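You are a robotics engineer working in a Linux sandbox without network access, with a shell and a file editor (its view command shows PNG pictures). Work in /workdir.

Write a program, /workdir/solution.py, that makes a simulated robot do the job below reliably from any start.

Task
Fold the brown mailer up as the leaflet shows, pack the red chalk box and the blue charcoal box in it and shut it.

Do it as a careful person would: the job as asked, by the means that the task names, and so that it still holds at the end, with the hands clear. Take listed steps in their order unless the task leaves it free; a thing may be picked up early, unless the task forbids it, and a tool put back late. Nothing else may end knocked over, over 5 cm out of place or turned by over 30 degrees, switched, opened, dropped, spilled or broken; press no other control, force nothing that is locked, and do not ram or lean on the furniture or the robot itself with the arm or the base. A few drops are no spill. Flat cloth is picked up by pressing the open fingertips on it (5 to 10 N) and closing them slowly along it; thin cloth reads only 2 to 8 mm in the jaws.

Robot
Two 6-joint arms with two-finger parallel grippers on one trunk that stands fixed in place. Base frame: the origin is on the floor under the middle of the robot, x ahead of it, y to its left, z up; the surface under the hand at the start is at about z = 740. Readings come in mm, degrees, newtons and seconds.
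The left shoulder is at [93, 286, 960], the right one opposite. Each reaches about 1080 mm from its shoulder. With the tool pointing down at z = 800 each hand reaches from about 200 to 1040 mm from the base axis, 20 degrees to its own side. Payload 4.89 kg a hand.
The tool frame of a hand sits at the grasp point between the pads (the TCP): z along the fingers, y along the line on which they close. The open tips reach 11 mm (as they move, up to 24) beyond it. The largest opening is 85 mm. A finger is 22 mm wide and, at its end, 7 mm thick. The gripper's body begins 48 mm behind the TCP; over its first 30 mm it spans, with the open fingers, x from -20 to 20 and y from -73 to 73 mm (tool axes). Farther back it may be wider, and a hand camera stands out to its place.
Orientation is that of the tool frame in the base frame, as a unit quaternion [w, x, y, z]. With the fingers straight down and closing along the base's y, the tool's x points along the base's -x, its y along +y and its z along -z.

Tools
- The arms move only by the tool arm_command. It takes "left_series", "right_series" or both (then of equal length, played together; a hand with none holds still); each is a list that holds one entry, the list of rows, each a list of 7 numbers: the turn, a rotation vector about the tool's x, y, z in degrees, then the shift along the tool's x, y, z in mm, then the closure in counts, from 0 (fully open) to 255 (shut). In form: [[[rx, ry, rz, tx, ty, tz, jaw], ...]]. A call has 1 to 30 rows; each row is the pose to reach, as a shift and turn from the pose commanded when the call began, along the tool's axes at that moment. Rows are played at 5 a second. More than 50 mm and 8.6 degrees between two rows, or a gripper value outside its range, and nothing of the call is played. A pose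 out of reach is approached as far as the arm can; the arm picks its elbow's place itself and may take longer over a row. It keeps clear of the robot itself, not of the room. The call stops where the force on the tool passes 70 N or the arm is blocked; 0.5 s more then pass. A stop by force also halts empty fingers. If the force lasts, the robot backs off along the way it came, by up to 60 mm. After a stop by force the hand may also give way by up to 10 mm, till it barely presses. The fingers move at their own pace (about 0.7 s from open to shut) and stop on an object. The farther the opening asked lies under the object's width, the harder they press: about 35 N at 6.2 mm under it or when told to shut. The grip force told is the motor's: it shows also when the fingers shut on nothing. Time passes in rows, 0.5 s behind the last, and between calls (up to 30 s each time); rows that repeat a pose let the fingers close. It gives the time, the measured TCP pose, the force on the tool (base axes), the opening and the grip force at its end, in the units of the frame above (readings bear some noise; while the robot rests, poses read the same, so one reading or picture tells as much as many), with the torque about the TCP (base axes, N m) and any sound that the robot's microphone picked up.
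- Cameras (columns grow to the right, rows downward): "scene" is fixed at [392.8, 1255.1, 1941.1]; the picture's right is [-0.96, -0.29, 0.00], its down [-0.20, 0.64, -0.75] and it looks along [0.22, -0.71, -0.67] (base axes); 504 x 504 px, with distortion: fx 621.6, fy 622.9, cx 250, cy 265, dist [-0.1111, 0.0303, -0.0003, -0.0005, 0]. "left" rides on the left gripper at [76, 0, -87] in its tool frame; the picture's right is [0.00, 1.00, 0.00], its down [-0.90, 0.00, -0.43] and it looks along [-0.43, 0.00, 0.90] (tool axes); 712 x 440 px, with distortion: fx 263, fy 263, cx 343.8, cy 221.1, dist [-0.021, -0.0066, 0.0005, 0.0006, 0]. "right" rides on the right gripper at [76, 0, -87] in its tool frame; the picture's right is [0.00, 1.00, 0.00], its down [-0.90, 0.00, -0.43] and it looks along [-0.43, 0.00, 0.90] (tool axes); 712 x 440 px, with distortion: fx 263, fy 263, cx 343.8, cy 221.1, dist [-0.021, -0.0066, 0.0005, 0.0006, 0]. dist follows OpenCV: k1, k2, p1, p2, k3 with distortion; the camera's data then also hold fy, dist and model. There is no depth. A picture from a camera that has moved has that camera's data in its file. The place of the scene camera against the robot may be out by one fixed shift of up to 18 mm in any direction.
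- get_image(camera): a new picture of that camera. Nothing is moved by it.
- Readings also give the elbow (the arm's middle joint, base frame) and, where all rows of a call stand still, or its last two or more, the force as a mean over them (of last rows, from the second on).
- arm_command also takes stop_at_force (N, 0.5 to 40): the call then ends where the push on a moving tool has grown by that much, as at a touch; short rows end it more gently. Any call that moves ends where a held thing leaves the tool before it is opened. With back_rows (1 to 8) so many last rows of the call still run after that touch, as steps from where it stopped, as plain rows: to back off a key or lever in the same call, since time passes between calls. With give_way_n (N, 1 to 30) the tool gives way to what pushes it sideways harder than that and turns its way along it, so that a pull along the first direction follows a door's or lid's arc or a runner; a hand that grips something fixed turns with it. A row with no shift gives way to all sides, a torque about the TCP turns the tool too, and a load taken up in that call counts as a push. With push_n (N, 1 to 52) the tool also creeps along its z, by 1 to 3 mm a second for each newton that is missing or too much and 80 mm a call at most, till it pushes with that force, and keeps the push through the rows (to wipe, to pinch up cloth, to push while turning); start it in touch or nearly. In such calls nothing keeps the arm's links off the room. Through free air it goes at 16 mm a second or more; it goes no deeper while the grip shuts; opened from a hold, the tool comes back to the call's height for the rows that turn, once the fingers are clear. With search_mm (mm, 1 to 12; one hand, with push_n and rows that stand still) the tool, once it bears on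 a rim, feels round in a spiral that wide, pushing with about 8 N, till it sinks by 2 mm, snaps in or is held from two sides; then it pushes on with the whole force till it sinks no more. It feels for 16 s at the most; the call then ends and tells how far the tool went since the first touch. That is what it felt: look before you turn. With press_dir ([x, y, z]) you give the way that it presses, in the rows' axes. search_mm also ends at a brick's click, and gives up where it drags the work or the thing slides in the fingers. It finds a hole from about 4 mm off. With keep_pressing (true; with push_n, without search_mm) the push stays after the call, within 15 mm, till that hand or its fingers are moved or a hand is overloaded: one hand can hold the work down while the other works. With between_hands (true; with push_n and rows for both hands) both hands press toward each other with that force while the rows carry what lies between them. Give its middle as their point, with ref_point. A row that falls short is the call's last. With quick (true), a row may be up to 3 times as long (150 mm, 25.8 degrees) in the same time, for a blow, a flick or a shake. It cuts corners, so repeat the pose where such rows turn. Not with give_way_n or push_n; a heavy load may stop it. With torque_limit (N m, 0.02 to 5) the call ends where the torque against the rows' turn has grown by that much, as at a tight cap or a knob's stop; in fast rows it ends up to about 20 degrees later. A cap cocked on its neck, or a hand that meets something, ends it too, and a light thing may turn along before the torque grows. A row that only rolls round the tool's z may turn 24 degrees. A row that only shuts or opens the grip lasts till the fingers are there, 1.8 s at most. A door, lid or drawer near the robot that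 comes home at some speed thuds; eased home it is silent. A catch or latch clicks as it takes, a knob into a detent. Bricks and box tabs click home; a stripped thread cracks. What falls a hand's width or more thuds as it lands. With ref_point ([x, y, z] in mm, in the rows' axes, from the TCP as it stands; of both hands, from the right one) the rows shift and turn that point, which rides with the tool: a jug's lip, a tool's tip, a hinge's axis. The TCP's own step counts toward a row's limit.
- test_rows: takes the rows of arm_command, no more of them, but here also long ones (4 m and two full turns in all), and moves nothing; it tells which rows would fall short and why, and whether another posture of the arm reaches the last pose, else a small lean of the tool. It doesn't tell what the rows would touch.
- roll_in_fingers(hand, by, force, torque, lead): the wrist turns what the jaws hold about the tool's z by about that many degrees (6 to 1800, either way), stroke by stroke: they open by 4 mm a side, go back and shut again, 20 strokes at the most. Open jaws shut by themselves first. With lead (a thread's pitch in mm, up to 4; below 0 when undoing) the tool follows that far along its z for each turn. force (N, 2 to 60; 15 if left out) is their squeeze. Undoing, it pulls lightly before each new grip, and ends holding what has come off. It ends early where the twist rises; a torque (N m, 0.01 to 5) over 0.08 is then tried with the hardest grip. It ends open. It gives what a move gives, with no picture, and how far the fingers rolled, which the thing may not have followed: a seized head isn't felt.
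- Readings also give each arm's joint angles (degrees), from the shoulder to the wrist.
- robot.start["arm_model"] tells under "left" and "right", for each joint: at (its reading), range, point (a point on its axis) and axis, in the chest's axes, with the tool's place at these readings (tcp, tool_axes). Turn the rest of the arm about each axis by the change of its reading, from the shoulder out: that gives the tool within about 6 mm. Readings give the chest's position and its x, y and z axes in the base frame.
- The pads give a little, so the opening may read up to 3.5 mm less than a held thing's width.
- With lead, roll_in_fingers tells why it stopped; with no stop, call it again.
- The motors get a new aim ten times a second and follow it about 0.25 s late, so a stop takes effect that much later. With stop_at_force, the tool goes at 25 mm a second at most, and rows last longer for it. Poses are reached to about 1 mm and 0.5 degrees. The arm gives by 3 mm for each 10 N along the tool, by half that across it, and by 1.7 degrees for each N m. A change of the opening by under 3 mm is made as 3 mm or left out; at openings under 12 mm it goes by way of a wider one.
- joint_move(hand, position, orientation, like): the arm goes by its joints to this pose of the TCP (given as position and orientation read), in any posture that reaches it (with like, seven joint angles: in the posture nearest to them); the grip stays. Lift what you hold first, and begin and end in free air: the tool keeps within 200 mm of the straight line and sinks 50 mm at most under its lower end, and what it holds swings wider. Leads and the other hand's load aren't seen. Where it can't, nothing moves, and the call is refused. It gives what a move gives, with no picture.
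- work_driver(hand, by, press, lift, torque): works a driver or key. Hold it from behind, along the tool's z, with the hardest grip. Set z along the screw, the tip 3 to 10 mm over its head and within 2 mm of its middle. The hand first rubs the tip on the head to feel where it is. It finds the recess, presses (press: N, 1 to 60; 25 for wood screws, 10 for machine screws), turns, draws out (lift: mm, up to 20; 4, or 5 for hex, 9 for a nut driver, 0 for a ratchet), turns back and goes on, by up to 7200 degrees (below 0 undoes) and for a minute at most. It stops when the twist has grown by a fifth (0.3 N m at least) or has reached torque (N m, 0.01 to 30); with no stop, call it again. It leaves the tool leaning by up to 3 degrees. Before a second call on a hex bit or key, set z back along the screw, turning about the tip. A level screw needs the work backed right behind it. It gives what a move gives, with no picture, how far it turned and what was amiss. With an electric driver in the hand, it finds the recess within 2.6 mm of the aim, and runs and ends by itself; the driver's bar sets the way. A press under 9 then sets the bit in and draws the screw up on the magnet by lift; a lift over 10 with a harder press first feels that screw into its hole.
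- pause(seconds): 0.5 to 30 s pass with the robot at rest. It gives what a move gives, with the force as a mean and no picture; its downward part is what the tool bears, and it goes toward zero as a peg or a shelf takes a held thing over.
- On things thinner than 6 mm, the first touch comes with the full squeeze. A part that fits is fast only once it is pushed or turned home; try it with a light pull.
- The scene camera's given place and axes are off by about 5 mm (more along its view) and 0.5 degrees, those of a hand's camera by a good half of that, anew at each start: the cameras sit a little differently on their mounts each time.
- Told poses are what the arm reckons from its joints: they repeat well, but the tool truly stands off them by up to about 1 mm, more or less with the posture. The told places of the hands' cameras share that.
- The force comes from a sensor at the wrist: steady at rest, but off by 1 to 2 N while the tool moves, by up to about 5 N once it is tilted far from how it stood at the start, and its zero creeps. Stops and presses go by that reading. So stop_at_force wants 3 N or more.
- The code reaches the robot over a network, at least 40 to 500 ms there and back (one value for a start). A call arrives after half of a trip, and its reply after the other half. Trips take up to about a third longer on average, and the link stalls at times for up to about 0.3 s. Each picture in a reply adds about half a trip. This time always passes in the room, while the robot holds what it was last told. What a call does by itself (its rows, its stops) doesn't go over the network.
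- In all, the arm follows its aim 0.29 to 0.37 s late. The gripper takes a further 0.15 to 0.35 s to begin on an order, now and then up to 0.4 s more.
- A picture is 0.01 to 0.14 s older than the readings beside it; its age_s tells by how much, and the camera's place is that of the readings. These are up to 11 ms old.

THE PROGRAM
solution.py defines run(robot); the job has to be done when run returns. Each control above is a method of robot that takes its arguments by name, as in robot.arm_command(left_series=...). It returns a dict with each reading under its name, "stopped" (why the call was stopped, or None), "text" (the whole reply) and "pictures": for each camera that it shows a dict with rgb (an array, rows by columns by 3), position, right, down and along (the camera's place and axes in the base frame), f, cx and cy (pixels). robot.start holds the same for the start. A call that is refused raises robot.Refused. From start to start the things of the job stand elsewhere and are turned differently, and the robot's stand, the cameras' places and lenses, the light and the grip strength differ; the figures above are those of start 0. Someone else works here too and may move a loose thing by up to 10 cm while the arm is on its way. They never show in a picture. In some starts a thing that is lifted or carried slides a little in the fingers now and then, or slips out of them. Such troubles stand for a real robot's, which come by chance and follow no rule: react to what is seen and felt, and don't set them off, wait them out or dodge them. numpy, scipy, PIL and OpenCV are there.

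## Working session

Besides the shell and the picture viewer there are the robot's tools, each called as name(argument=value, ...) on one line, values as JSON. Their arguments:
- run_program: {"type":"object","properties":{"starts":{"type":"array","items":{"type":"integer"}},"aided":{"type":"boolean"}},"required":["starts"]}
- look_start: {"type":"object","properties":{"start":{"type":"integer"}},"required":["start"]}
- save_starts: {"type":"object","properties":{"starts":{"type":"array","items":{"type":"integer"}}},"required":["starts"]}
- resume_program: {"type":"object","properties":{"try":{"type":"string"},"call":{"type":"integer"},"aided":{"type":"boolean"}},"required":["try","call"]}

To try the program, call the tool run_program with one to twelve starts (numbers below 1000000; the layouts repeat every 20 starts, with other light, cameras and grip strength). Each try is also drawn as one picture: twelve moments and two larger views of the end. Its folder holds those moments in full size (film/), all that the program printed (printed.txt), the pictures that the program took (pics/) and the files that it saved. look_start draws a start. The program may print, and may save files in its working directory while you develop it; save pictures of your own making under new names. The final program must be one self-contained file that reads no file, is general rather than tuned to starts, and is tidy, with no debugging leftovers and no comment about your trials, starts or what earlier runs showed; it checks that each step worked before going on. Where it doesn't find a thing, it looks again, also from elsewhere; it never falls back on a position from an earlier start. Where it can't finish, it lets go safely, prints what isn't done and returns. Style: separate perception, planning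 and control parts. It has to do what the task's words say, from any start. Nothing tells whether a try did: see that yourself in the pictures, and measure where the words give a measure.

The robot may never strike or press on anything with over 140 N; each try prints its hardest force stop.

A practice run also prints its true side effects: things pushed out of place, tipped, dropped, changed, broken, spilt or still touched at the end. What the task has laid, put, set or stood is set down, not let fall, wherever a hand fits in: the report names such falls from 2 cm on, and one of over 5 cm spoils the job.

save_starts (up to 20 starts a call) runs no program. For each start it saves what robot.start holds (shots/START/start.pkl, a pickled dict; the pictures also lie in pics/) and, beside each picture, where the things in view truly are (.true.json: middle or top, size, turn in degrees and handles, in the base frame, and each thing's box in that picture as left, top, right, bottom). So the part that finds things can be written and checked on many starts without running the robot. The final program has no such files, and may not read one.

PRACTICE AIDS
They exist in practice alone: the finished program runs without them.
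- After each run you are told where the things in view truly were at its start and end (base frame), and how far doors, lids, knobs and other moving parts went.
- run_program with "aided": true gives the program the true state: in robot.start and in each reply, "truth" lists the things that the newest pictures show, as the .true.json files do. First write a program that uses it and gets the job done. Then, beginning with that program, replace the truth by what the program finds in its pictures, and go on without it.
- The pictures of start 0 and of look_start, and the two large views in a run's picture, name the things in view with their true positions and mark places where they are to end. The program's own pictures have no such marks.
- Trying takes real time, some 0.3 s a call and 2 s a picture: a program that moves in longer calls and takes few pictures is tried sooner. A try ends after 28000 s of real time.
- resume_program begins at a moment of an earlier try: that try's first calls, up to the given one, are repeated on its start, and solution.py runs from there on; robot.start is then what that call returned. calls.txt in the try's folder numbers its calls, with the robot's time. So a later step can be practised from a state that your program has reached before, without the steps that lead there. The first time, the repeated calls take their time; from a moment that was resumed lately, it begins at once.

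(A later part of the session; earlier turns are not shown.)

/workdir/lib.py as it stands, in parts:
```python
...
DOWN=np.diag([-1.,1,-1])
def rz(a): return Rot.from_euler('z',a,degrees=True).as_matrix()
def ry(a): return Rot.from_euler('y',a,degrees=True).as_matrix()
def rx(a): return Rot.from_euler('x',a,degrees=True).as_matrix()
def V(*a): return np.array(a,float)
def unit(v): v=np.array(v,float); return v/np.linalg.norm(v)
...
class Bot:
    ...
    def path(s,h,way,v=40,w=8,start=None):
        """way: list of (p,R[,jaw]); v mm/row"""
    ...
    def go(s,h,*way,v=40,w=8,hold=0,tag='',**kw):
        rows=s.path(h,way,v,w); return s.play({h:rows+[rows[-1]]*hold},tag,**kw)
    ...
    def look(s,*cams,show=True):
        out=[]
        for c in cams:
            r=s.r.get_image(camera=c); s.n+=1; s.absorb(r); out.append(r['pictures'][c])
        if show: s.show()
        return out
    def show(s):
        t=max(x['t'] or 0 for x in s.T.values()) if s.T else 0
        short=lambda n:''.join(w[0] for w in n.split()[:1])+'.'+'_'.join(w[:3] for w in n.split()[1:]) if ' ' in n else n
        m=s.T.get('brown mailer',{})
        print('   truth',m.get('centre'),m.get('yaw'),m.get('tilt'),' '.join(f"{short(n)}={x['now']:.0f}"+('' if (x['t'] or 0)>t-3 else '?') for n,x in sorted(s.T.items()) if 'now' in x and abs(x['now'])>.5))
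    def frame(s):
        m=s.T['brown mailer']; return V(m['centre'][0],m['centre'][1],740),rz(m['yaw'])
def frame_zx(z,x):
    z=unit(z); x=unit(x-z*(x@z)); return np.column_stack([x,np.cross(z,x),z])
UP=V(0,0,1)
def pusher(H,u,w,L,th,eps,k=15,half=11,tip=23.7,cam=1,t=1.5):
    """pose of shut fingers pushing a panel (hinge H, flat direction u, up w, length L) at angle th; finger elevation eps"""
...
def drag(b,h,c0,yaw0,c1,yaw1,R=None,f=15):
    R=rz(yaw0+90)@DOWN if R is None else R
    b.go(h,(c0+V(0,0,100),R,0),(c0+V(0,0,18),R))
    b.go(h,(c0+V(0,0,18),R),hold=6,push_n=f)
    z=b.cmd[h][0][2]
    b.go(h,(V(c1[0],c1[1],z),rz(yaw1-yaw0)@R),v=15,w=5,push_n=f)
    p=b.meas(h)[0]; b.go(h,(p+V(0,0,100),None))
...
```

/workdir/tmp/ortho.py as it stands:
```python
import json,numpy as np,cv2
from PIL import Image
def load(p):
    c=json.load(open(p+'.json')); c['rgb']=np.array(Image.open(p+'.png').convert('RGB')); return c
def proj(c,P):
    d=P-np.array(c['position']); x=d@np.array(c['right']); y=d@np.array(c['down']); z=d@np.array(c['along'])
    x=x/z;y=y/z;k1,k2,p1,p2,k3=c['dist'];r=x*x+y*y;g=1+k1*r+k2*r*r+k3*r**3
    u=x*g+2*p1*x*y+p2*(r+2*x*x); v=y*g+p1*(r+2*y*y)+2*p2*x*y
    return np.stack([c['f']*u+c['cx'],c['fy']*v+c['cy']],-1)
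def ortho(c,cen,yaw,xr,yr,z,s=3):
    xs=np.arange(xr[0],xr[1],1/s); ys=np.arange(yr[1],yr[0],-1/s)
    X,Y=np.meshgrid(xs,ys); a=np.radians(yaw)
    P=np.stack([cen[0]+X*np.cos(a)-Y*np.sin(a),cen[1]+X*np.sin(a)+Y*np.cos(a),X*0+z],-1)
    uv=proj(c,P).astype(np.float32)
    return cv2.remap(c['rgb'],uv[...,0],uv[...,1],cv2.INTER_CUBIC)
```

run_program(starts=[9], aided=true)

```text
start 9: the program ran to its end; ended at 122 s after 44 calls; force stops 0; side effects: order mailer is still touched; picture: runs/009_start9/film.png
truly, at the start (base frame, mm): brown mailer middle [739.0, 25.0, 741.0], turned -99.0 degrees; red chalk box middle [809.0, -238.0, 748.0], turned -54.0 degrees; brown mailer inside top [743.0, 24.0, 743.0], turned -99.0 degrees; blue charcoal box middle [843.0, 353.0, 748.0], turned 155.0 degrees; brown mailer right inner wall middle [710.0, -154.0, 741.0], turned to -0.0 degrees (shut 90.0, open 0.0); brown mailer right front ear middle [644.0, -69.0, 741.0], turned to -0.0 degrees (shut 90.0, open 0.0); brown mailer right wall top middle [715.0, -123.0, 741.0], turned to -0.0 degrees (shut 90.0, open 0.0); brown mailer left front ear middle [677.0, 143.0, 741.0], turned to -0.0 degrees (shut 90.0, open 0.0); brown mailer left inner wall middle [767.0, 204.0, 741.0], turned to -0.0 degrees (shut 90.0, open 0.0); brown mailer right outer wall middle [720.0, -91.0, 741.0], turned to -0.0 degrees (shut 90.0, open 0.0); brown mailer left wall top middle [762.0, 173.0, 741.0], turned to -0.0 degrees (shut 90.0, open 0.0); brown mailer left outer wall middle [757.0, 141.0, 741.0], turned to -0.0 degrees (shut 90.0, open 0.0); brown mailer right back ear middle [800.0, -94.0, 741.0], turned to 0.0 degrees (shut 90.0, open 0.0); brown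 mailer front wall middle [659.0, 37.0, 741.0], turned to 0.0 degrees (shut 90.0, open 0.0); brown mailer left back ear middle [833.0, 118.0, 741.0], turned to 0.0 degrees (shut 90.0, open 0.0)
truly, at the end (base frame, mm): brown mailer middle [647.0, 27.0, 741.0], turned -92.0 degrees; red chalk box middle [809.0, -238.0, 748.0], turned -54.0 degrees; brown mailer inside top [651.0, 27.0, 743.0], turned -92.0 degrees; blue charcoal box middle [843.0, 353.0, 748.0], turned 155.0 degrees; brown mailer front wall middle [589.0, 29.0, 769.0], turned to 75.4 degrees (shut 90.0, open 0.0); brown mailer back wall middle [728.0, 24.0, 742.0], turned to 0.0 degrees (shut 90.0, open 0.0); brown mailer right front ear middle [584.0, -78.0, 768.0], turned to -3.2 degrees (shut 90.0, open 0.0); brown mailer left outer wall middle [652.0, 145.0, 742.0], turned to 0.0 degrees (shut 90.0, open 0.0); brown mailer left back ear middle [730.0, 132.0, 742.0], turned to 0.1 degrees (shut 90.0, open 0.0); brown mailer right outer wall middle [643.0, -90.0, 742.0], turned to 0.0 degrees (shut 90.0, open 0.0); brown mailer right back ear middle [723.0, -83.0, 742.0], turned to 0.1 degrees (shut 90.0, open 0.0); brown mailer left front ear middle [592.0, 137.0, 768.0], turned to -3.2 degrees (shut 90.0, open 0.0); brown mailer lid middle [807.0, 21.0, 742.0], turned to -0.0 degrees (shut 90.0, open 0.0); brown mailer left wall top middle [653.0, 177.0, 742.0], turned to 0.0 degrees (shut 90.0, open 0.0); brown mailer right wall top middle [642.0, -123.0, 742.0], turned to -0.0 degrees (shut 90.0, open 0.0); brown mailer left lid wing middle [811.0, 119.0, 742.0], turned to 0.0 degrees (shut 90.0, open 0.0)
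truly, parts that move: brown mailer right inner wall turns from 90 (shut) to 0 (open) degrees: -0 at the start, -0 to -0 on the way, -0 at the end; brown mailer right front ear turns from 90 (shut) to 0 (open) degrees: -0 at the start, -16.3 to 0.1 on the way, -3.2 at the end; brown mailer right wall top turns from 90 (shut) to 0 (open) degrees: -0 at the start, -0 to -0 on the way, -0 at the end; brown mailer left front ear turns from 90 (shut) to 0 (open) degrees: -0 at the start, -16.3 to 0.1 on the way, -3.2 at the end; brown mailer left inner wall turns from 90 (shut) to 0 (open) degrees: -0 at the start, -0 to -0 on the way, 0 at the end; brown mailer right outer wall turns from 90 (shut) to 0 (open) degrees: -0 at the start, -0 to -0 on the way, 0 at the end; brown mailer left wall top turns from 90 (shut) to 0 (open) degrees: -0 at the start, -0 to -0 on the way, 0 at the end; brown mailer left outer wall turns from 90 (shut) to 0 (open) degrees: -0 at the start, -0 to -0 on the way, 0 at the end
4.6 -2.6 15.7] w85.6 g0.8 
#3  t=8.0 r p[637.3  24.2 750.3] d[ 2.3 -0.8  1.9] F[ 4.8 -0.6 11.1] w88.0 g3.9 
#4  t=9.4 r p[635.6  23.7 831.3] d[ -1.7  -0.5 -19. ] F[ 0.  -0.1 -0.7] w85.2 g0.0 stopped in row 3 (right hand): the held thing left the tool; the commanded pose is now the measured one
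   truth [645.0, 27.0, 742.0] -92.0 0 
#5  t=15.7 r p[522.1   1.1 726.1] d[-0.1 -0.2 -0.2] F[ 0.   0.9 -2.1] w0.0 g27.7 
#6  t=19.4 l p[669.7  29.6 772.3] d[ 0.1 -0.1 -0.1] F[ 0.3 -1.2  0.9] w0.0 g20.7 
#7  t=22.1 l p[669.8  29.4 768.1] d[ 0.2 -0.3 -4.3] F[-7.7  0.1 30.9] w0.0 g25.1 
#8  t=23.7 r p[520.9   1.1 728.2] d[-0.8 -0.2 -0.1] F[ 0.3  1.1 -1.8] w0.0 g28.2 
10 8.3 [-1.4  0.1 -4.7] Fn 4.9 [646.0, 27.0, 741.0] 0 
20 18.1 [-3.4 -0.7 -5.9] Fn 6.7 [646.0, 27.0, 741.0] 0 
30 27.6 [-2.2  0.2 -5.7] Fn 6.1 [646.0, 27.0, 741.0] 0 
45 43.0 [-3.2 -0.2 -3.8] Fn 5.0 [646.0, 27.0, 741.0] 0 
60 57.4 [-3.6  0.7 -4.4] Fn 5.4 [646.0, 27.0, 741.0] 0 
45 43.5 [ 0.2  1.5 -3.8] Fn 2.7 [646.0, 27.0, 741.0] 0 
30 29.0 [ 0.6  1.5 -1.6] Fn 1.1 [646.0, 27.0, 741.0] 0 
15 27.2 [ 0.7  1.5 -2.1] Fn 1.6 [646.0, 27.0, 741.0] 0 
0 27.2 [ 0.4  1.  -1.9] Fn 1.5 [646.0, 27.0, 741.0] 0 
30 28.7 [-0.8  0.4 -2.4] Fn 2.5 [646.0, 27.0, 741.0] 0 
60 57.3 [-4.3  1.6 -4.5] Fn 6.1 [646.0, 27.0, 741.0] 0 
90 86.2 [-3.6  1.8 -3.1] Fn 3.9 [647.0, 27.0, 741.0] 0 
75 71.6 [-1.7  0.5 -1.5] Fn 2.1 [647.0, 27.0, 741.0] 0 
60 57.9 [ 0.2  0.6 -2.3] Fn 1.1 [647.0, 27.0, 741.0] 0 
45 43.8 [ 0.9  1.4 -1.6] Fn 0.6 [647.0, 27.0, 741.0] 0 
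30 43.5 [ 0.5  1.3 -1.1] Fn 0.5 [647.0, 27.0, 741.0] 0 
60 57.9 [ 0.   2.4 -3.4] Fn 1.9 [647.0, 27.0, 741.0] 0 
90 86.1 [-4.   0.7 -2.2] Fn 4.2 [647.0, 27.0, 741.0] 0 
120 115.3 [-4.   3.2 -1.6] Fn 3.0 [647.0, 27.0, 741.0] 0 
100 96.4 [-1.2  2.1 -0.7] Fn 1.2 [647.0, 27.0, 741.0] 0 
80 77.6 [-0.5  0.9 -1.8] Fn 0.9 [647.0, 27.0, 741.0] 0 
60 59.8 [ 1.   1.3 -2.4] Fn 0.4 [647.0, 27.0, 741.0] 0 
40 59.8 [ 0.8  1.2 -1.1] Fn -0.1 [647.0, 27.0, 741.0] 0 
80 77.2 [-1.1  2.4 -2.3] Fn 1.7 [647.0, 27.0, 741.0] 0 
120 116.2 [-2.8  1.6 -1.1] Fn 2.1 [647.0, 27.0, 741.0] 0 
150 142.5 [-8.3 -0.8  7. ] Fn 10.6 [647.0, 27.0, 741.0] 0 
130 127.9 [-0.2  0.7  0.8] Fn 0.7 [647.0, 27.0, 741.0] 0 
110 107.4 [-0.1  0.3 -1.4] Fn -0.3 [647.0, 27.0, 741.0] 0 
90 87.5 [ 0.7  1.2 -1.6] Fn -0.6 [647.0, 27.0, 741.0] 0 
70 75.4 [ 0.3  1.2 -1.2] Fn 0.1 [647.0, 27.0, 741.0] 0 
50 75.4 [ 1.   1.7 -0.9] Fn -0.7 [647.0, 27.0, 741.0] 0 
75.4
75.4
75.4
   truth [647.0, 27.0, 741.0] -92.0 0 f.wal=75 l.fro_ear=-3 r.fro_ear=-3
```

```bash
cd /workdir
python3 -c "
import sys; sys.path.insert(0,'tmp')
from ortho import *
c=load('runs/004_start9/pics/008_right'); c2=load('runs/002_start9/pics/017_right')
a=ortho(c,(763.3,8.8),-94.2,(0,225),(-120,100),743,4.5)
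b=ortho(c2,(739,25),-99,(0,160),(45,265),743,4.5)
for m,x0,y1 in ((a,0,100),(b,0,265)):
    for x in range(0,230,10):
        cv2.line(m,(int(x*4.5),0),(int(x*4.5),m.shape[0]),(0,160,255) if x%50 else (255,0,0),1) if x%10==0 else 0
        if x%20==0: cv2.putText(m,str(x),(int(x*4.5)+2,12),0,.4,(0,0,0),1)
    for y in range(-120,270,10):
        v=int((y1-y)*4.5); cv2.line(m,(0,v),(m.shape[1],v),(0,160,255) if y%50 else (255,0,0),1); cv2.putText(m,str(y),(2,v-2),0,.4,(0,0,0),1)
a0=ortho(c,(763.3,8.8),-94.2,(0,225),(-120,100),743,4.5); b0=ortho(c2,(739,25),-99,(0,160),(45,265),743,4.5)
Image.fromarray(np.hstack([(a*.35+a0*.65).astype('u1'),(b*.35+b0*.65).astype('u1')])).save('tmp/a.png')
"
```

```text
(no output)
```

View /workdir/tmp/a.png

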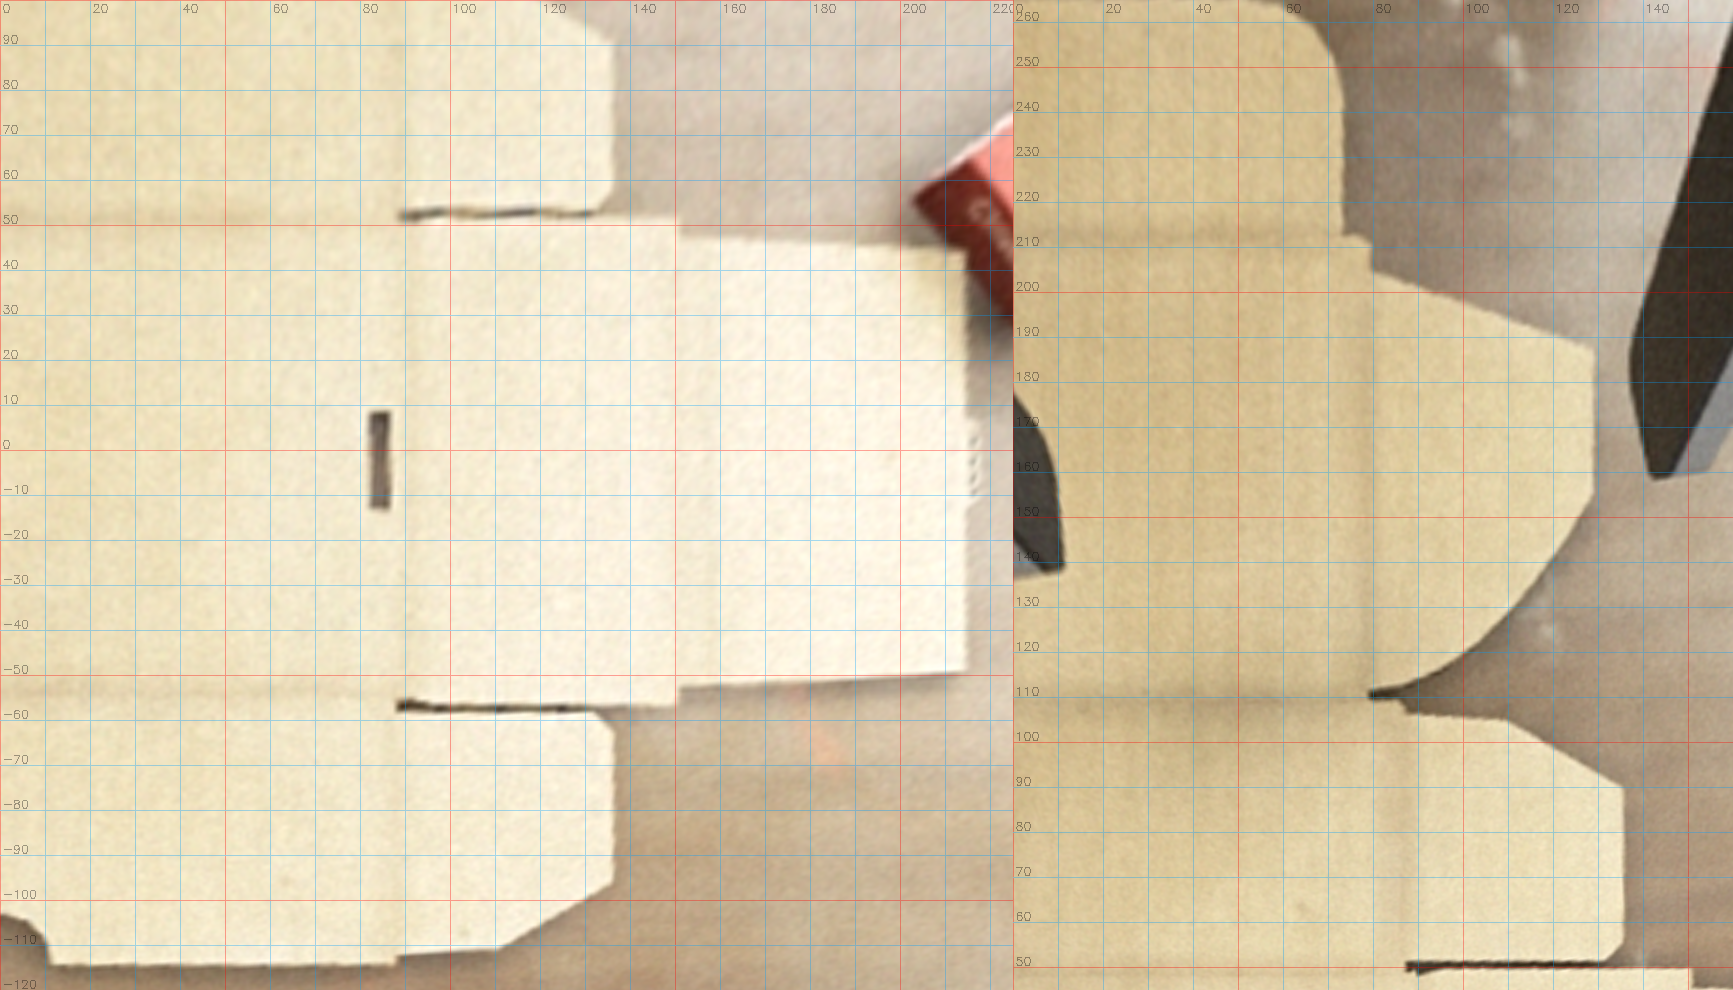

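```bash
cd /workdir; python3 -c "
import sys; sys.path.insert(0,'tmp')
from ortho import *
out=[]
for n,yy in (('061',-99.6+45),('056',-99.6+15),('053',-99.6+15)):
    c=load(f'runs/003_start9/pics/{n}_left'); s=2.2
    X,Z=np.meshgrid(np.arange(-120,120,1/s),np.arange(300,-40,-1/s))
    P=np.stack([650.5-X,X*0+yy,948.8+Z],-1); uv=proj(c,P).astype(np.float32)
    m=cv2.remap(c['rgb'],uv[...,0],uv[...,1],cv2.INTER_CUBIC); m=(255*(m/255)**.7).astype('u1'); g=m.copy()
    for x in range(-120,120,20): cv2.line(g,(int((x+120)*s),0),(int((x+120)*s),999),(255,0,0),1); cv2.putText(g,str(x),(int((x+120)*s),10),0,.35,(0,0,255),1)
    for z in range(-40,300,20): cv2.line(g,(0,int((300-z)*s)),(999,int((300-z)*s)),(255,0,0),1); cv2.putText(g,str(z),(0,int((300-z)*s)),0,.35,(0,0,255),1)
    out.append((g*.4+m*.6).astype('u1'))
Image.fromarray(np.hstack(out)).save('tmp/a.png')
"
```

```text
(no output)
```

View /workdir/tmp/a.png

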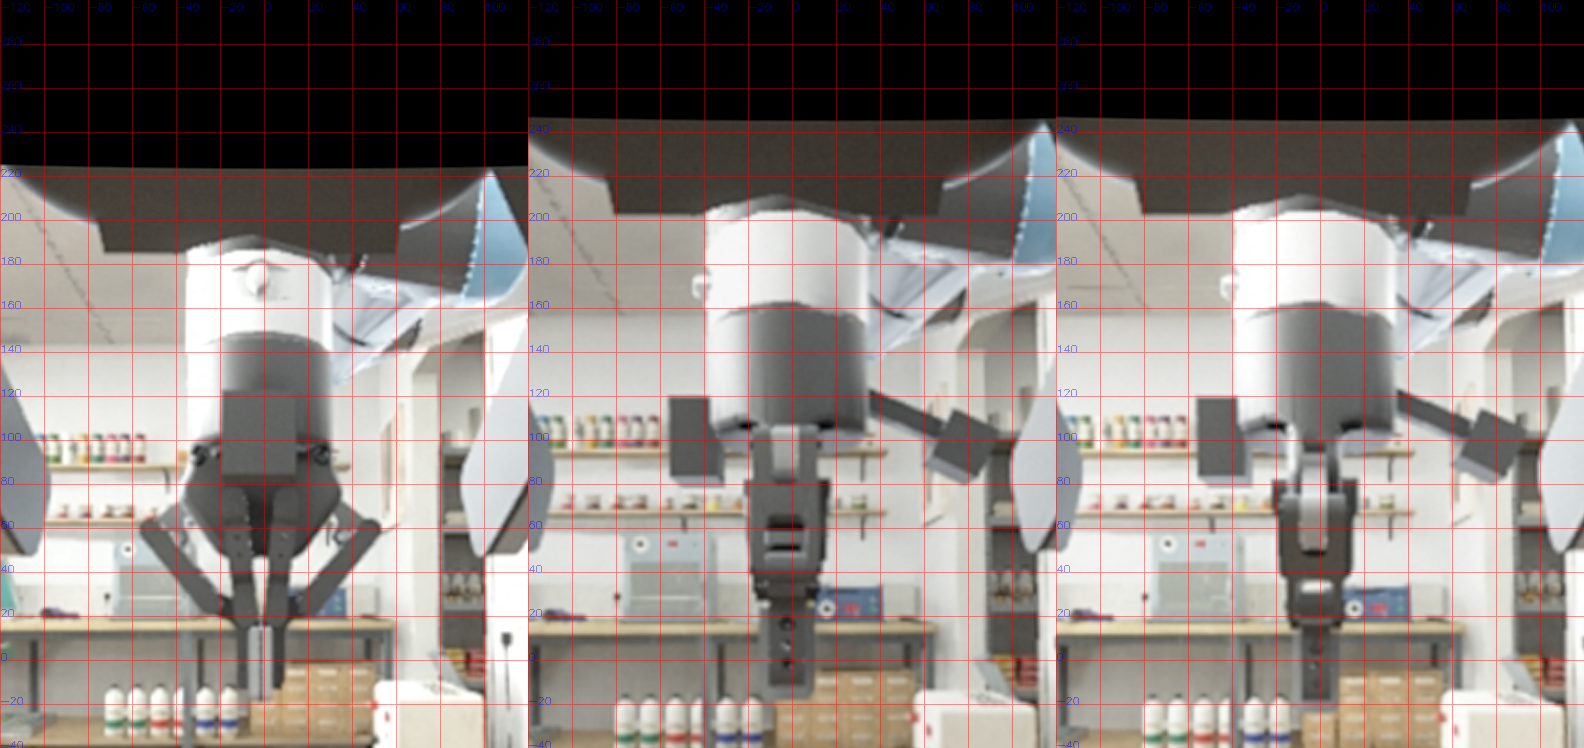

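```bash
cd /workdir; cat > geo.py <<'EOF'
"""dev only: offline geometry (gripper, arm, mailer), clearances, renderer"""
from lib import *
import cv2
from PIL import Image
AM=pickle.load(open('/workdir/shots/0/start.pkl','rb'))['arm_model']
def fk(h,q,full=False):
    m=AM[h]; R=np.eye(3); t=np.zeros(3); pts=[]; axs=[]
    for i in range(7):
        a=np.array(m['axis'][i]); p=np.array(m['point'][i])+V(0,0,960)
        pts.append(R@p+t); axs.append(R@a)
        if i==2: continue
        Q=Rot.from_rotvec(unit(a)*(q[i]-m['at'][i]),degrees=True).as_matrix()
        t=R@(p-Q@p)+t; R=R@Q
    P=R@(np.array(m['tcp'])+V(0,0,960))+t; T=R@np.array(m['tool_axes']).T
    return (P,T,pts,axs) if full else (P,T)
def ik(h,p,R,q=None):
    q=np.array(AM[h]['at'] if q is None else q,float)
    for it in range(120):
        P,T,pts,axs=fk(h,q,True)
        e=np.r_[(p-P)/300,Rot.from_matrix(R@T.T).as_rotvec()]
        if np.linalg.norm(e)<1e-3: break
        J=np.array([np.r_[np.cross(a,P-c)/300,a] for a,c in zip(axs,pts)]).T
        d=np.degrees(J.T@np.linalg.solve(J@J.T+1e-3*np.eye(6),e)); d*=min(1,12/np.abs(d).max())
        q=np.clip(q+d,*np.array(AM[h]['range']).T)
    return q,np.linalg.norm(e)*300
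def box(c,hs,R=np.eye(3)):
    s=np.array([[i,j,k] for i in(-1,1) for j in(-1,1) for k in(-1,1)])*hs
    return s@R.T+c
def link(a,b,hx,r):
    a=V(0,*a);b=V(0,*b);d=b-a;L=np.linalg.norm(d);z=d/L
    return box((a+b)/2,V(hx,r,L/2+r*.7),np.column_stack([V(1,0,0),np.cross(z,V(1,0,0)),z]))
def cyl(a,b,r,n=12):
    z=unit(b-a); x=unit(np.cross(z,V(.3,.5,.81))); y=np.cross(z,x); t=np.arange(n)*2*np.pi/n
    ring=r*(np.outer(np.cos(t),x)+np.outer(np.sin(t),y)); return np.vstack([a+ring,b+ring])
def tiplen(w): return 60.9+np.sqrt(57.5**2-(w/2-5.7)**2)+44.5-138.8
def gripper(w):
    out={}
    S0=V(13.2,60.9-138.8); S1=V(w/2+7.5,tiplen(w)-44.5); C1=S1+V(18,-6.5); D0=V(30.6,54.9-138.8); D1=C1-V(6.1,49.6)
    dl=np.arctan2(S1[1]-S0[1],S1[0]-S0[0])-np.arctan2(44,37); D1=D0+V(31.5*np.cos(dl)+6.1*np.sin(dl),31.5*np.sin(dl)-6.1*np.cos(dl))
    t=tiplen(w)
    for s,n in((1,'+'),(-1,'-')):
        f=V(1,s,1)
        out['pad'+n]=box(V(0,w/2+3.5,t-18.75),V(11,3.5,18.75))*f
        out['back'+n]=box(V(0,w/2+10.5,t-26),V(7.5,3.5,19))*f
        out['knuckle'+n]=link(S1,C1,13,6)*f
        out['spring'+n]=link(S0,S1,19,5.5)*f
        out['coupler'+n]=link(D1,C1,13,6)*f
        out['driver'+n]=link(D0,D1,6,6)*f
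    out['palm']=box(V(0,0,-75),V(18,30,25)); out['body']=cyl(V(0,0,-98),V(0,0,-200),38)
    out['block']=box(V(-45,0,-101),V(10,19,19)); out['cam']=box(V(81,0,-98),V(13,14,13),ry(-25)); out['mount']=box(V(52,0,-111),V(18,8,4),ry(-25))
    return out
def armparts(h,q):
    P,T,p,a=fk(h,q,True); z=T[:,2]
    w2=p[5]; w3=P-z*242; 
    d=unit(p[5]-p[4]); off=unit(w3-w2)
    el=p[3]+d*((p[4]-p[3])@d)
    return {'w3':cyl(w3+z*45,w3-z*58,42),'w23':cyl(w3,w2-off*58,42),'w1':cyl(p[4]-d*55,p[5],42),'fore':cyl(el,p[4],42),'upper':cyl(p[1],p[3],58)}
def hand(p,R,w): return {k:v@R.T+p for k,v in gripper(w).items()}
EAR=[(85,54),(128.5,54),(132.5,58),(132.5,91),(108,105.7),(85,107)]
WING=[(77,111),(87.5,113.4),(97,119.3),(107,128.5),(116.6,140.2),(125,153.5),(125,185.2),(77,202.2)]
def mir(P,sx,sy=1): return [(x*sx,y*sy) for x,y in P]
def rect(x0,x1,y0,y1): return [(x0,y0),(x1,y0),(x1,y1),(x0,y1)]
PAN={'base':(None,None,None,rect(-88,88,-51.5,51.5)),
 'front wall':('base',(0,-51.5),(-1,0),rect(-85,85,-109.4,-51.5)),'back wall':('base',(0,51.5),(1,0),rect(-85,85,51.5,109.5)),
 'lid':('back wall',(0,109.5),(1,0),rect(-77,77,109.5,209)),'tuck flap':('lid',(0,209),(1,0),[(-71,209),(71,209),(71,240),(65,255),(50,261),(-50,261),(-65,255),(-71,240)])}
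for s,n in((1,'right'),(-1,'left')):
    PAN[n+' front ear']=('front wall',(85*s,0),(0,-s),mir(EAR,s,-1)); PAN[n+' back ear']=('back wall',(85*s,0),(0,-s),mir(EAR,s))
    PAN[n+' lid wing']=('lid',(77*s,0),(0,-s),mir(WING,s))
    PAN[n+' outer wall']=('base',(88*s,0),(0,-s),mir(rect(88,146.3,-52.9,52.9),s))
    PAN[n+' wall top']=(n+' outer wall',(146.3*s,0),(0,-s),mir(rect(146.3,153.1,-48.9,48.9),s))
    PAN[n+' inner wall']=(n+' wall top',(153.1*s,0),(0,-s),mir([(153.1,-48.5),(209.3,-45.5),(209.3,45.5),(153.1,48.5)],s))
def frames(A):
    F={'base':(np.eye(3),V(0,0,1.5))}
    for n,(par,pv,ax,_) in PAN.items():
        if par:
            R,t=F[par]; Q=Rot.from_rotvec(V(*ax,0)*A.get(n,0),degrees=True).as_matrix(); p=V(*pv,0)
            F[n]=(R@Q,R@(p-Q@p)+t)
    return F
def mailer(A,c=np.zeros(3),M=np.eye(3)):
    return {n:(np.array([(x,y,z) for z in(-1.5,1.5) for x,y in PAN[n][3]])@R.T+t)@M.T+c for n,(R,t) in frames(A).items()}
def dist(A,B):
    """distance between convex hulls of point sets (GJK-like); 0 if overlapping"""
    from scipy.optimize import nnls
    D=(A[:,None]-B[None]).reshape(-1,3)
    x,_=nnls(np.vstack([D.T,np.full(len(D),1e3)]),V(0,0,0,1e3)); return np.linalg.norm(D.T@x/x.sum())
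def clear(A,B,lim=6):
    out=[]
    for a,P in A.items():
        for b,Q in B.items():
            if np.maximum(P.min(0)-Q.max(0),Q.min(0)-P.max(0)).max()>lim: continue
            d=dist(P,Q)
            if d<lim: out.append((round(d,1),a,b))
    return sorted(out)
def render(groups,eye,at,size=(640,480),f=900):
    from scipy.spatial import ConvexHull
    z=unit(at-eye); x=unit(np.cross(z,UP)); y=np.cross(z,x); W,H=size
    img=np.full((H,W,3),235,np.uint8); zb=np.full((H,W),0.)
    for parts,col in groups:
        for P in parts.values():
            hu=ConvexHull(P); C=(P-eye)@np.array([x,y,z]).T
            if C[:,2].min()<20: continue
            uv=C[:,:2]/C[:,2:]*f+V(W/2,H/2)
            for s,e in zip(hu.simplices,hu.equations):
                if e[:3]@(P[s[0]]-eye)>0: continue
                t=uv[s]; a=np.clip(np.floor(t.min(0)).astype(int),0,size); b=np.clip(np.ceil(t.max(0)).astype(int)+1,0,size)
                if (b<=a).any(): continue
                Mx=np.column_stack([t,np.ones(3)])
                if abs(np.linalg.det(Mx))<1e-3: continue
                U,Vv=np.meshgrid(np.arange(a[0],b[0]),np.arange(a[1],b[1])); l=np.stack([U,Vv,U*0+1],-1)@np.linalg.inv(Mx)
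                iz=l@(1/C[s,2]); sl=np.s_[a[1]:b[1],a[0]:b[0]]; m=(l>=-1e-6).all(-1)&(iz>zb[sl])
                zb[sl][m]=iz[m]; img[sl][m]=np.array(col)*(.65+.35*(e[:3]@unit(V(-.5,-.3,.8))))
    return img
def table(edge): return {'table':box(V(edge+400,0,725),V(400,700,15))}
EOF
python3 -c "
from geo import *
for w in (85.2,65,45,25,0): print(w,tiplen(w))
q,e=ik('right',V(849.9,39.8,999),ry(-40)@DOWN); print(q,e)
c,M=V(635,0,740),rz(-90)
A={'front wall':78,'back wall':78,'right back ear':70,'right outer wall':30}
pr,Rr=pusher(c+M@V(88,0,1.5),M@V(1,0,0),UP,121,30,40)
RL=rx(-35)@rz(-90)@DOWN; pl=c+M@V(-20,0,9)-RL@V(0,0,23.7)
ql,e=ik('left',pl,RL); qr,e2=ik('right',pr,Rr); print(ql,e,qr,e2)
G=[(table(592),(170,130,100)),(mailer(A,c,M),(240,210,140)),({**hand(pr,Rr,0),**armparts('right',qr)},(120,160,255)),({**hand(pl,RL,0),**armparts('left',ql)},(120,220,140))]
print(clear(G[1][0],G[2][0]),clear(G[1][0],G[3][0]))
Image.fromarray(render(G,V(0,-200,1250),c+V(0,0,100),f=700)).save('tmp/a.png')
"
```

```text
85.2 10.698072520236053
65 17.472487652954413
45 21.59099926351584
25 23.696497265594132
0 23.81678075529939
[ 26.1  48.4   0.   59.  144.5 106.4  20.6] 0.001935320654403667
[ 10.9  42.4   0.  102.4 152.4  55.7 -76.7] 0.07662025971900882 [-10.7  35.9   0.  111.2 134.6  41.2  73.5] 0.002240172796243994
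[(np.float64(0.0), 'right inner wall', 'pad+'), (np.float64(0.0), 'right inner wall', 'pad-'), (np.float64(3.4), 'right inner wall', 'back+'), (np.float64(3.4), 'right inner wall', 'back-')] [(np.float64(0.0), 'base', 'pad+'), (np.float64(0.0), 'base', 'pad-'), (np.float64(1.1), 'left lid wing', 'coupler+'), (np.float64(1.8), 'lid', 'coupler+'), (np.float64(2.9), 'left lid wing', 'driver+'), (np.float64(3.0), 'lid', 'driver+')]
```

View /workdir/tmp/a.png

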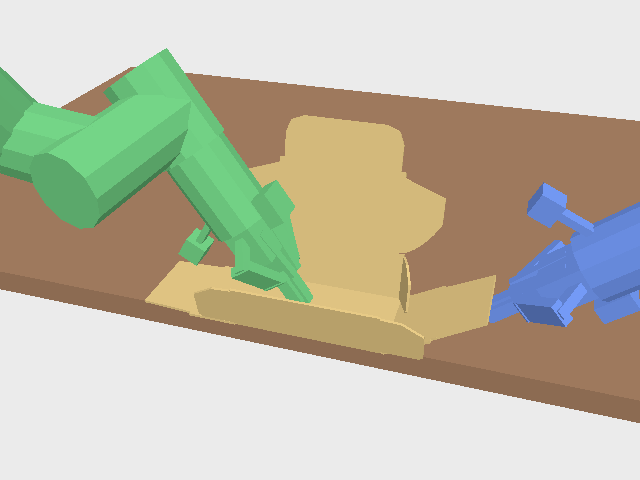

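```bash
cd /workdir
cat > steps.py <<'EOF'
from lib import *
def tiplen(w): return np.sqrt(57.5**2-(w/2-5.7)**2)-33.5
def jaw(w): return 255 if w<=0 else max(0,(85.2-w)*3)
def aim(s,az,el,cam):
    a,e=np.radians([az,el]); d=V(s*np.cos(e)*np.cos(a),-np.cos(e)*np.sin(a),np.sin(e))
    return frame_zx(-d,V(s*cam[0],cam[1],cam[2]))
def pol(a,r): return r*np.cos(np.radians(a)),r*np.sin(np.radians(a))
class Fr:
    def __init__(s,c,M): s.c,s.M=c,M
    def pt(s,*p): return s.c+s.M@V(*p)
    def __call__(s,tip,R,w=0): return (s.c+s.M@(V(*tip)-R[:,2]*tiplen(w)),s.M@R,jaw(w))
HN={1:'right',-1:'left'}
def press(b,h,f,n=8):
    p,R=b.cmd[h]; return b.go(h,(p,R),hold=n,push_n=f,press_dir=list(R.T@V(0,0,-1)),keep_pressing=True,tag='press')
def clamp(b,F):
    R=aim(-1,0,62,(0,0,-1))
    b.go('left',F((-150,0,120),R,70),F((-150,0,14),R,70)); press(b,'left',35)
def front(b,F):
    P=lambda th:pusher(F.pt(-5,-51.5,1.5)+F.M@V(30,0,0),F.M@V(0,-1,0),UP,58,th,45 if th<100 else 45+(th-100)*.6,cam=-1)
    p,R=P(-14); u=F.M@V(0,-30,0)
    b.go('right',(p+u+V(0,0,100),R,255),(p+u,R),(p,R))
    b.go('right',*[P(t) for t in np.linspace(-6,150,21)],hold=1,tag='front'); b.show()
    p,R=b.cmd['right']; b.go('right',(p+F.M@V(0,-40,60),R),(p+F.M@V(0,-60,120),R)); b.show()
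def back(b,F,edge):
    R=aim(1,0,30,(0,0,1))
    b.go('right',F((200,60,150),R),F((160,170,60),R),F((150,170,13),R))
    p,RL=b.cmd['left']; E=F.pt(0,edge,0); ax=F.M@V(1,0,0)
    def rock(a): Q=Rot.from_rotvec(ax*a,degrees=True).as_matrix(); return (E+Q@(p-E),Q@RL)
    b.go('left',*[rock(a) for a in np.linspace(3,14,4)],hold=1,tag='rock'); b.show()
    b.go('right',F((100,170,13),R),v=20,tag='under'); b.show()
    b.go('left',*[rock(a) for a in np.linspace(11,0,4)],hold=1,tag='unrock'); b.show()
    press(b,'left',35,4)
    def P(a): y,z=pol(a,118); return F((100,51.5+y,z+1.5),R)
    b.go('right',*[P(a) for a in np.linspace(10,100,13)],tag='back'); b.show()
    for a0,a1 in((100,125),(125,135),(135,143)):
        b.go('right',*[P(a) for a in np.linspace(a0,a1,4)[1:]],hold=1,tag='back'); b.show()
    b.go('right',*[P(a) for a in np.linspace(135,62,8)],F((200,110,120),R)); b.show()
EOF
cat > solution.py <<'EOF'
import sys; sys.path.insert(0,'/workdir')
from steps import *
def run(robot):
    b=Bot(robot)
    c,M=b.frame(); yaw=b.T['brown mailer']['yaw']
    drag(b,'right',c,yaw,V(602,0,740),-88,f=20)
    b.go('right',(V(700,-100,1000),DOWN)); b.look('right')
    F=Fr(*b.frame())
    clamp(b,F); front(b,F); b.look('scene')
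    back(b,F,592-F.c[0]); b.look('right','scene')
EOF
```

```text
(no output)
```

run_program(starts=[11], aided=true)

```text
start 11: the program ran to its end; ended at 54 s after 24 calls; force stops 0; side effects: order mailer left inner is still touched; order mailer left side is still touched; order mailer left roll is still touched; picture: runs/010_start11/film.png
truly, at the start (base frame, mm): brown mailer middle [723.0, -4.0, 741.0], turned -113.0 degrees; red chalk box middle [851.0, -254.0, 748.0], turned -50.0 degrees; brown mailer inside top [726.0, -5.0, 743.0], turned -113.0 degrees; blue charcoal box middle [781.0, 363.0, 748.0], turned 161.0 degrees; brown mailer right inner wall middle [652.0, -171.0, 741.0], turned to -0.0 degrees (shut 90.0, open 0.0); brown mailer right wall top middle [664.0, -142.0, 741.0], turned to -0.0 degrees (shut 90.0, open 0.0); brown mailer right outer wall middle [677.0, -112.0, 741.0], turned to -0.0 degrees (shut 90.0, open 0.0); brown mailer right front ear middle [608.0, -72.0, 741.0], turned to -0.0 degrees (shut 90.0, open 0.0); brown mailer left front ear middle [692.0, 126.0, 741.0], turned to -0.0 degrees (shut 90.0, open 0.0); brown mailer right back ear middle [754.0, -134.0, 741.0], turned to 0.0 degrees (shut 90.0, open 0.0); brown mailer left inner wall middle [794.0, 163.0, 741.0], turned to -0.0 degrees (shut 90.0, open 0.0); brown mailer left wall top middle [781.0, 134.0, 741.0], turned to -0.0 degrees (shut 90.0, open 0.0); brown mailer left outer wall middle [769.0, 104.0, 741.0], turned to -0.0 degrees (shut 90.0, open 0.0); brown mailer front wall middle [649.0, 27.0, 741.0], turned to 0.0 degrees (shut 90.0, open 0.0); brown mailer right lid wing middle [831.0, -157.0, 741.0], turned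 to 0.0 degrees (shut 90.0, open 0.0); brown mailer left back ear middle [838.0, 64.0, 741.0], turned to 0.0 degrees (shut 90.0, open 0.0)
truly, at the end (base frame, mm): brown mailer middle [682.0, 29.0, 742.0], turned -69.0 degrees; red chalk box middle [851.0, -254.0, 748.0], turned -50.0 degrees; brown mailer inside top [686.0, 31.0, 743.0], turned -69.0 degrees; blue charcoal box middle [781.0, 363.0, 748.0], turned 161.0 degrees; brown mailer left wall top middle [629.0, 169.0, 741.0], turned to -0.1 degrees (shut 90.0, open 0.0); brown mailer left outer wall middle [641.0, 139.0, 741.0], turned to -0.0 degrees (shut 90.0, open 0.0); brown mailer left inner wall middle [618.0, 199.0, 741.0], turned to 0.2 degrees (shut 90.0, open 0.0); brown mailer left front ear middle [570.0, 102.0, 742.0], turned to 0.1 degrees (shut 90.0, open 0.0); brown mailer left back ear middle [718.0, 158.0, 742.0], turned to 1.3 degrees (shut 90.0, open 0.0); brown mailer right inner wall middle [746.0, -140.0, 742.0], turned to 0.1 degrees (shut 90.0, open 0.0); brown mailer front wall middle [607.0, 1.0, 742.0], turned to 1.0 degrees (shut 90.0, open 0.0); brown mailer right wall top middle [735.0, -111.0, 742.0], turned to -0.1 degrees (shut 90.0, open 0.0); brown mailer back wall middle [758.0, 58.0, 742.0], turned to -0.0 degrees (shut 90.0, open 0.0); brown mailer left lid wing middle [797.0, 177.0, 742.0], turned to 1.3 degrees (shut 90.0, open 0.0); brown mailer right front ear middle [646.0, -99.0, 742.0], turned to -0.1 degrees (shut 90.0, open 0.0); brown mailer right outer wall middle [723.0, -81.0, 742.0], turned to 0.0 degrees (shut 90.0, open 0.0)
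truly, parts that move: brown mailer right inner wall turns from 90 (shut) to 0 (open) degrees: -0 at the start, -0 to 0.3 on the way, 0.1 at the end; brown mailer right wall top turns from 90 (shut) to 0 (open) degrees: -0 at the start, -0.1 to -0 on the way, -0.1 at the end; brown mailer right outer wall turns from 90 (shut) to 0 (open) degrees: -0 at the start, -0.4 to 0.7 on the way, 0 at the end; brown mailer right front ear turns from 90 (shut) to 0 (open) degrees: -0 at the start, -0.1 to 0.1 on the way, -0.1 at the end; brown mailer left front ear turns from 90 (shut) to 0 (open) degrees: -0 at the start, -0 to 0.1 on the way, 0.1 at the end; brown mailer right back ear turns from 90 (shut) to 0 (open) degrees: 0 at the start, 0 to 0.1 on the way, 0.1 at the end; brown mailer left inner wall turns from 90 (shut) to 0 (open) degrees: -0 at the start, -0 to 5.3 on the way, 0.2 at the end; brown mailer left wall top turns from 90 (shut) to 0 (open) degrees: -0 at the start, -0.6 to 8.4 on the way, -0.1 at the end
3  t=7.9 r p[606.1   0.5 750.7] d[4.1 0.5 3.2] F[ 7.7 -0.1 18.2] w87.9 g2.8 
#4  t=9.3 r p[604.   -0.5 846.2] d[-2.1 -1.  -4.5] F[ 0.3 -0.4 -0.3] w85.3 g0.1 
#5  t=11.4 r p[ 699.5 -100.1  994.2] d[-0.5 -0.1 -5.8] F[ 0.5  0.  -0.6] w85.3 g0.1 
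   truth [610.0, 4.0, 742.0] -93.0 0 
#7  t=15.6 l p[618.3 161.5 767.8] d[ 0.1  0.2 -0.3] F[0.6 1.  1.7] w70.5 g0.0 
#8 press t=18.2 l p[619.2 160.8 759.5] d[ 1.  -0.5 -8.6] F[-3.4 -3.3 34.6] w75.1 g12.9 
#9  t=21.4 r p[482.9 -15.8 720.8] d[-4.6 -1.2 -3.6] F[ 1.   0.6 -1.6] w0.0 g20.2 
#10 front t=27.5 r p[572.8 -20.  780.5] d[-4.2 -0.7 -3.8] F[-0.1 -1.6 -1. ] w0.0 g20.3 
   truth [679.0, 34.0, 786.0] -70.0 20 f.wal=4 l.bac_ear=1 l.inn_wal=5 l.lid_win=1 l.out_wal=6 l.wal_top=8
#11  t=29.1 r p[514.2 -16.6 901.3] d[-2.8 -0.4 -3. ] F[ 1.1 -0.5 -1. ] w0.0 g20.4 
   truth [682.0, 27.0, 742.0] -70.0 0 f.wal=1 l.bac_ear=1 l.lid_win=1 r.out_wal=1
   truth [682.0, 27.0, 742.0] -70.0 0 f.wal=1 l.bac_ear=1 l.lid_win=1 r.out_wal=1
#13  t=34.2 r p[ 767.3 -176.7  764.1] d[-3.5 -1.5 -0.8] F[-5.  -2.2 14.6] w0.0 g17.7 
#14 rock t=36.0 l p[616.1 161.8 739.3] d[ -0.4   2.4 -15.6] F[ 3.9 -0.4  9.6] w84.8 g1.5 
   truth [682.0, 28.0, 742.0] -70.0 0 f.wal=1 l.bac_ear=1 l.lid_win=1
#15 under t=37.4 r p[ 771.4 -130.3  764.7] d[-2.1 -5.  -0.2] F[-0.6 -8.2 13.7] w0.0 g18.0 
   truth [682.0, 29.0, 742.0] -69.0 0 f.wal=1 l.bac_ear=1 l.lid_win=1?
#16 unrock t=39.2 l p[617.6 160.9 735.6] d[ -2.    1.7 -14.9] F[-2.2 -2.6 11.5] w87.9 g1.4 
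   truth [682.0, 29.0, 742.0] -69.0 0 f.wal=1 l.bac_ear=1 l.lid_win=1?
#17 press t=41.0 l p[619.6 159.1 732.3] d[  0.   -0.1 -18.2] F[-1.7 -8.4 31.9] w87.9 g0.1 
#18 back t=45.2 r p[ 632.7 -118.2  864.9] d[-2.  -0.2 -4.7] F[ 0.1 -0.6 -1.4] w0.0 g20.3 
   truth [682.0, 29.0, 742.0] -69.0 0 f.wal=1 l.bac_ear=1 l.lid_win=1
#19 back t=46.8 r p[ 585.2 -115.4  845.5] d[-2.3  0.1 -4.5] F[-0.3 -0.1 -1.6] w0.0 g20.1 
   truth [682.0, 29.0, 742.0] -69.0 0 f.wal=1 l.bac_ear=1 l.lid_win=1
#20 back t=48.4 r p[ 569.  -115.3  832.6] d[-2.8 -0.6 -4.2] F[ 0.1 -0.5 -0.7] w0.0 g20.7 
   truth [682.0, 29.0, 742.0] -69.0 0 f.wal=1 l.bac_ear=1 l.lid_win=1
#21 back t=49.9 r p[ 558.5 -113.9  820. ] d[-2.5  0.2 -4.4] F[-0.5 -0.2 -1.2] w0.0 g20.3 
   truth [682.0, 29.0, 742.0] -69.0 0 f.wal=1 l.bac_ear=1 l.lid_win=1
#22  t=52.9 r p[ 705.8 -222.9  866.6] d[-2.5 -0.9 -5.3] F[ 0.3 -0.1 -1.6] w0.0 g20.5 
   truth [682.0, 29.0, 742.0] -69.0 0 f.wal=1 l.bac_ear=1 l.lid_win=1
   truth [682.0, 29.0, 742.0] -69.0 0 f.wal=1 l.bac_ear=1 l.lid_win=1
```

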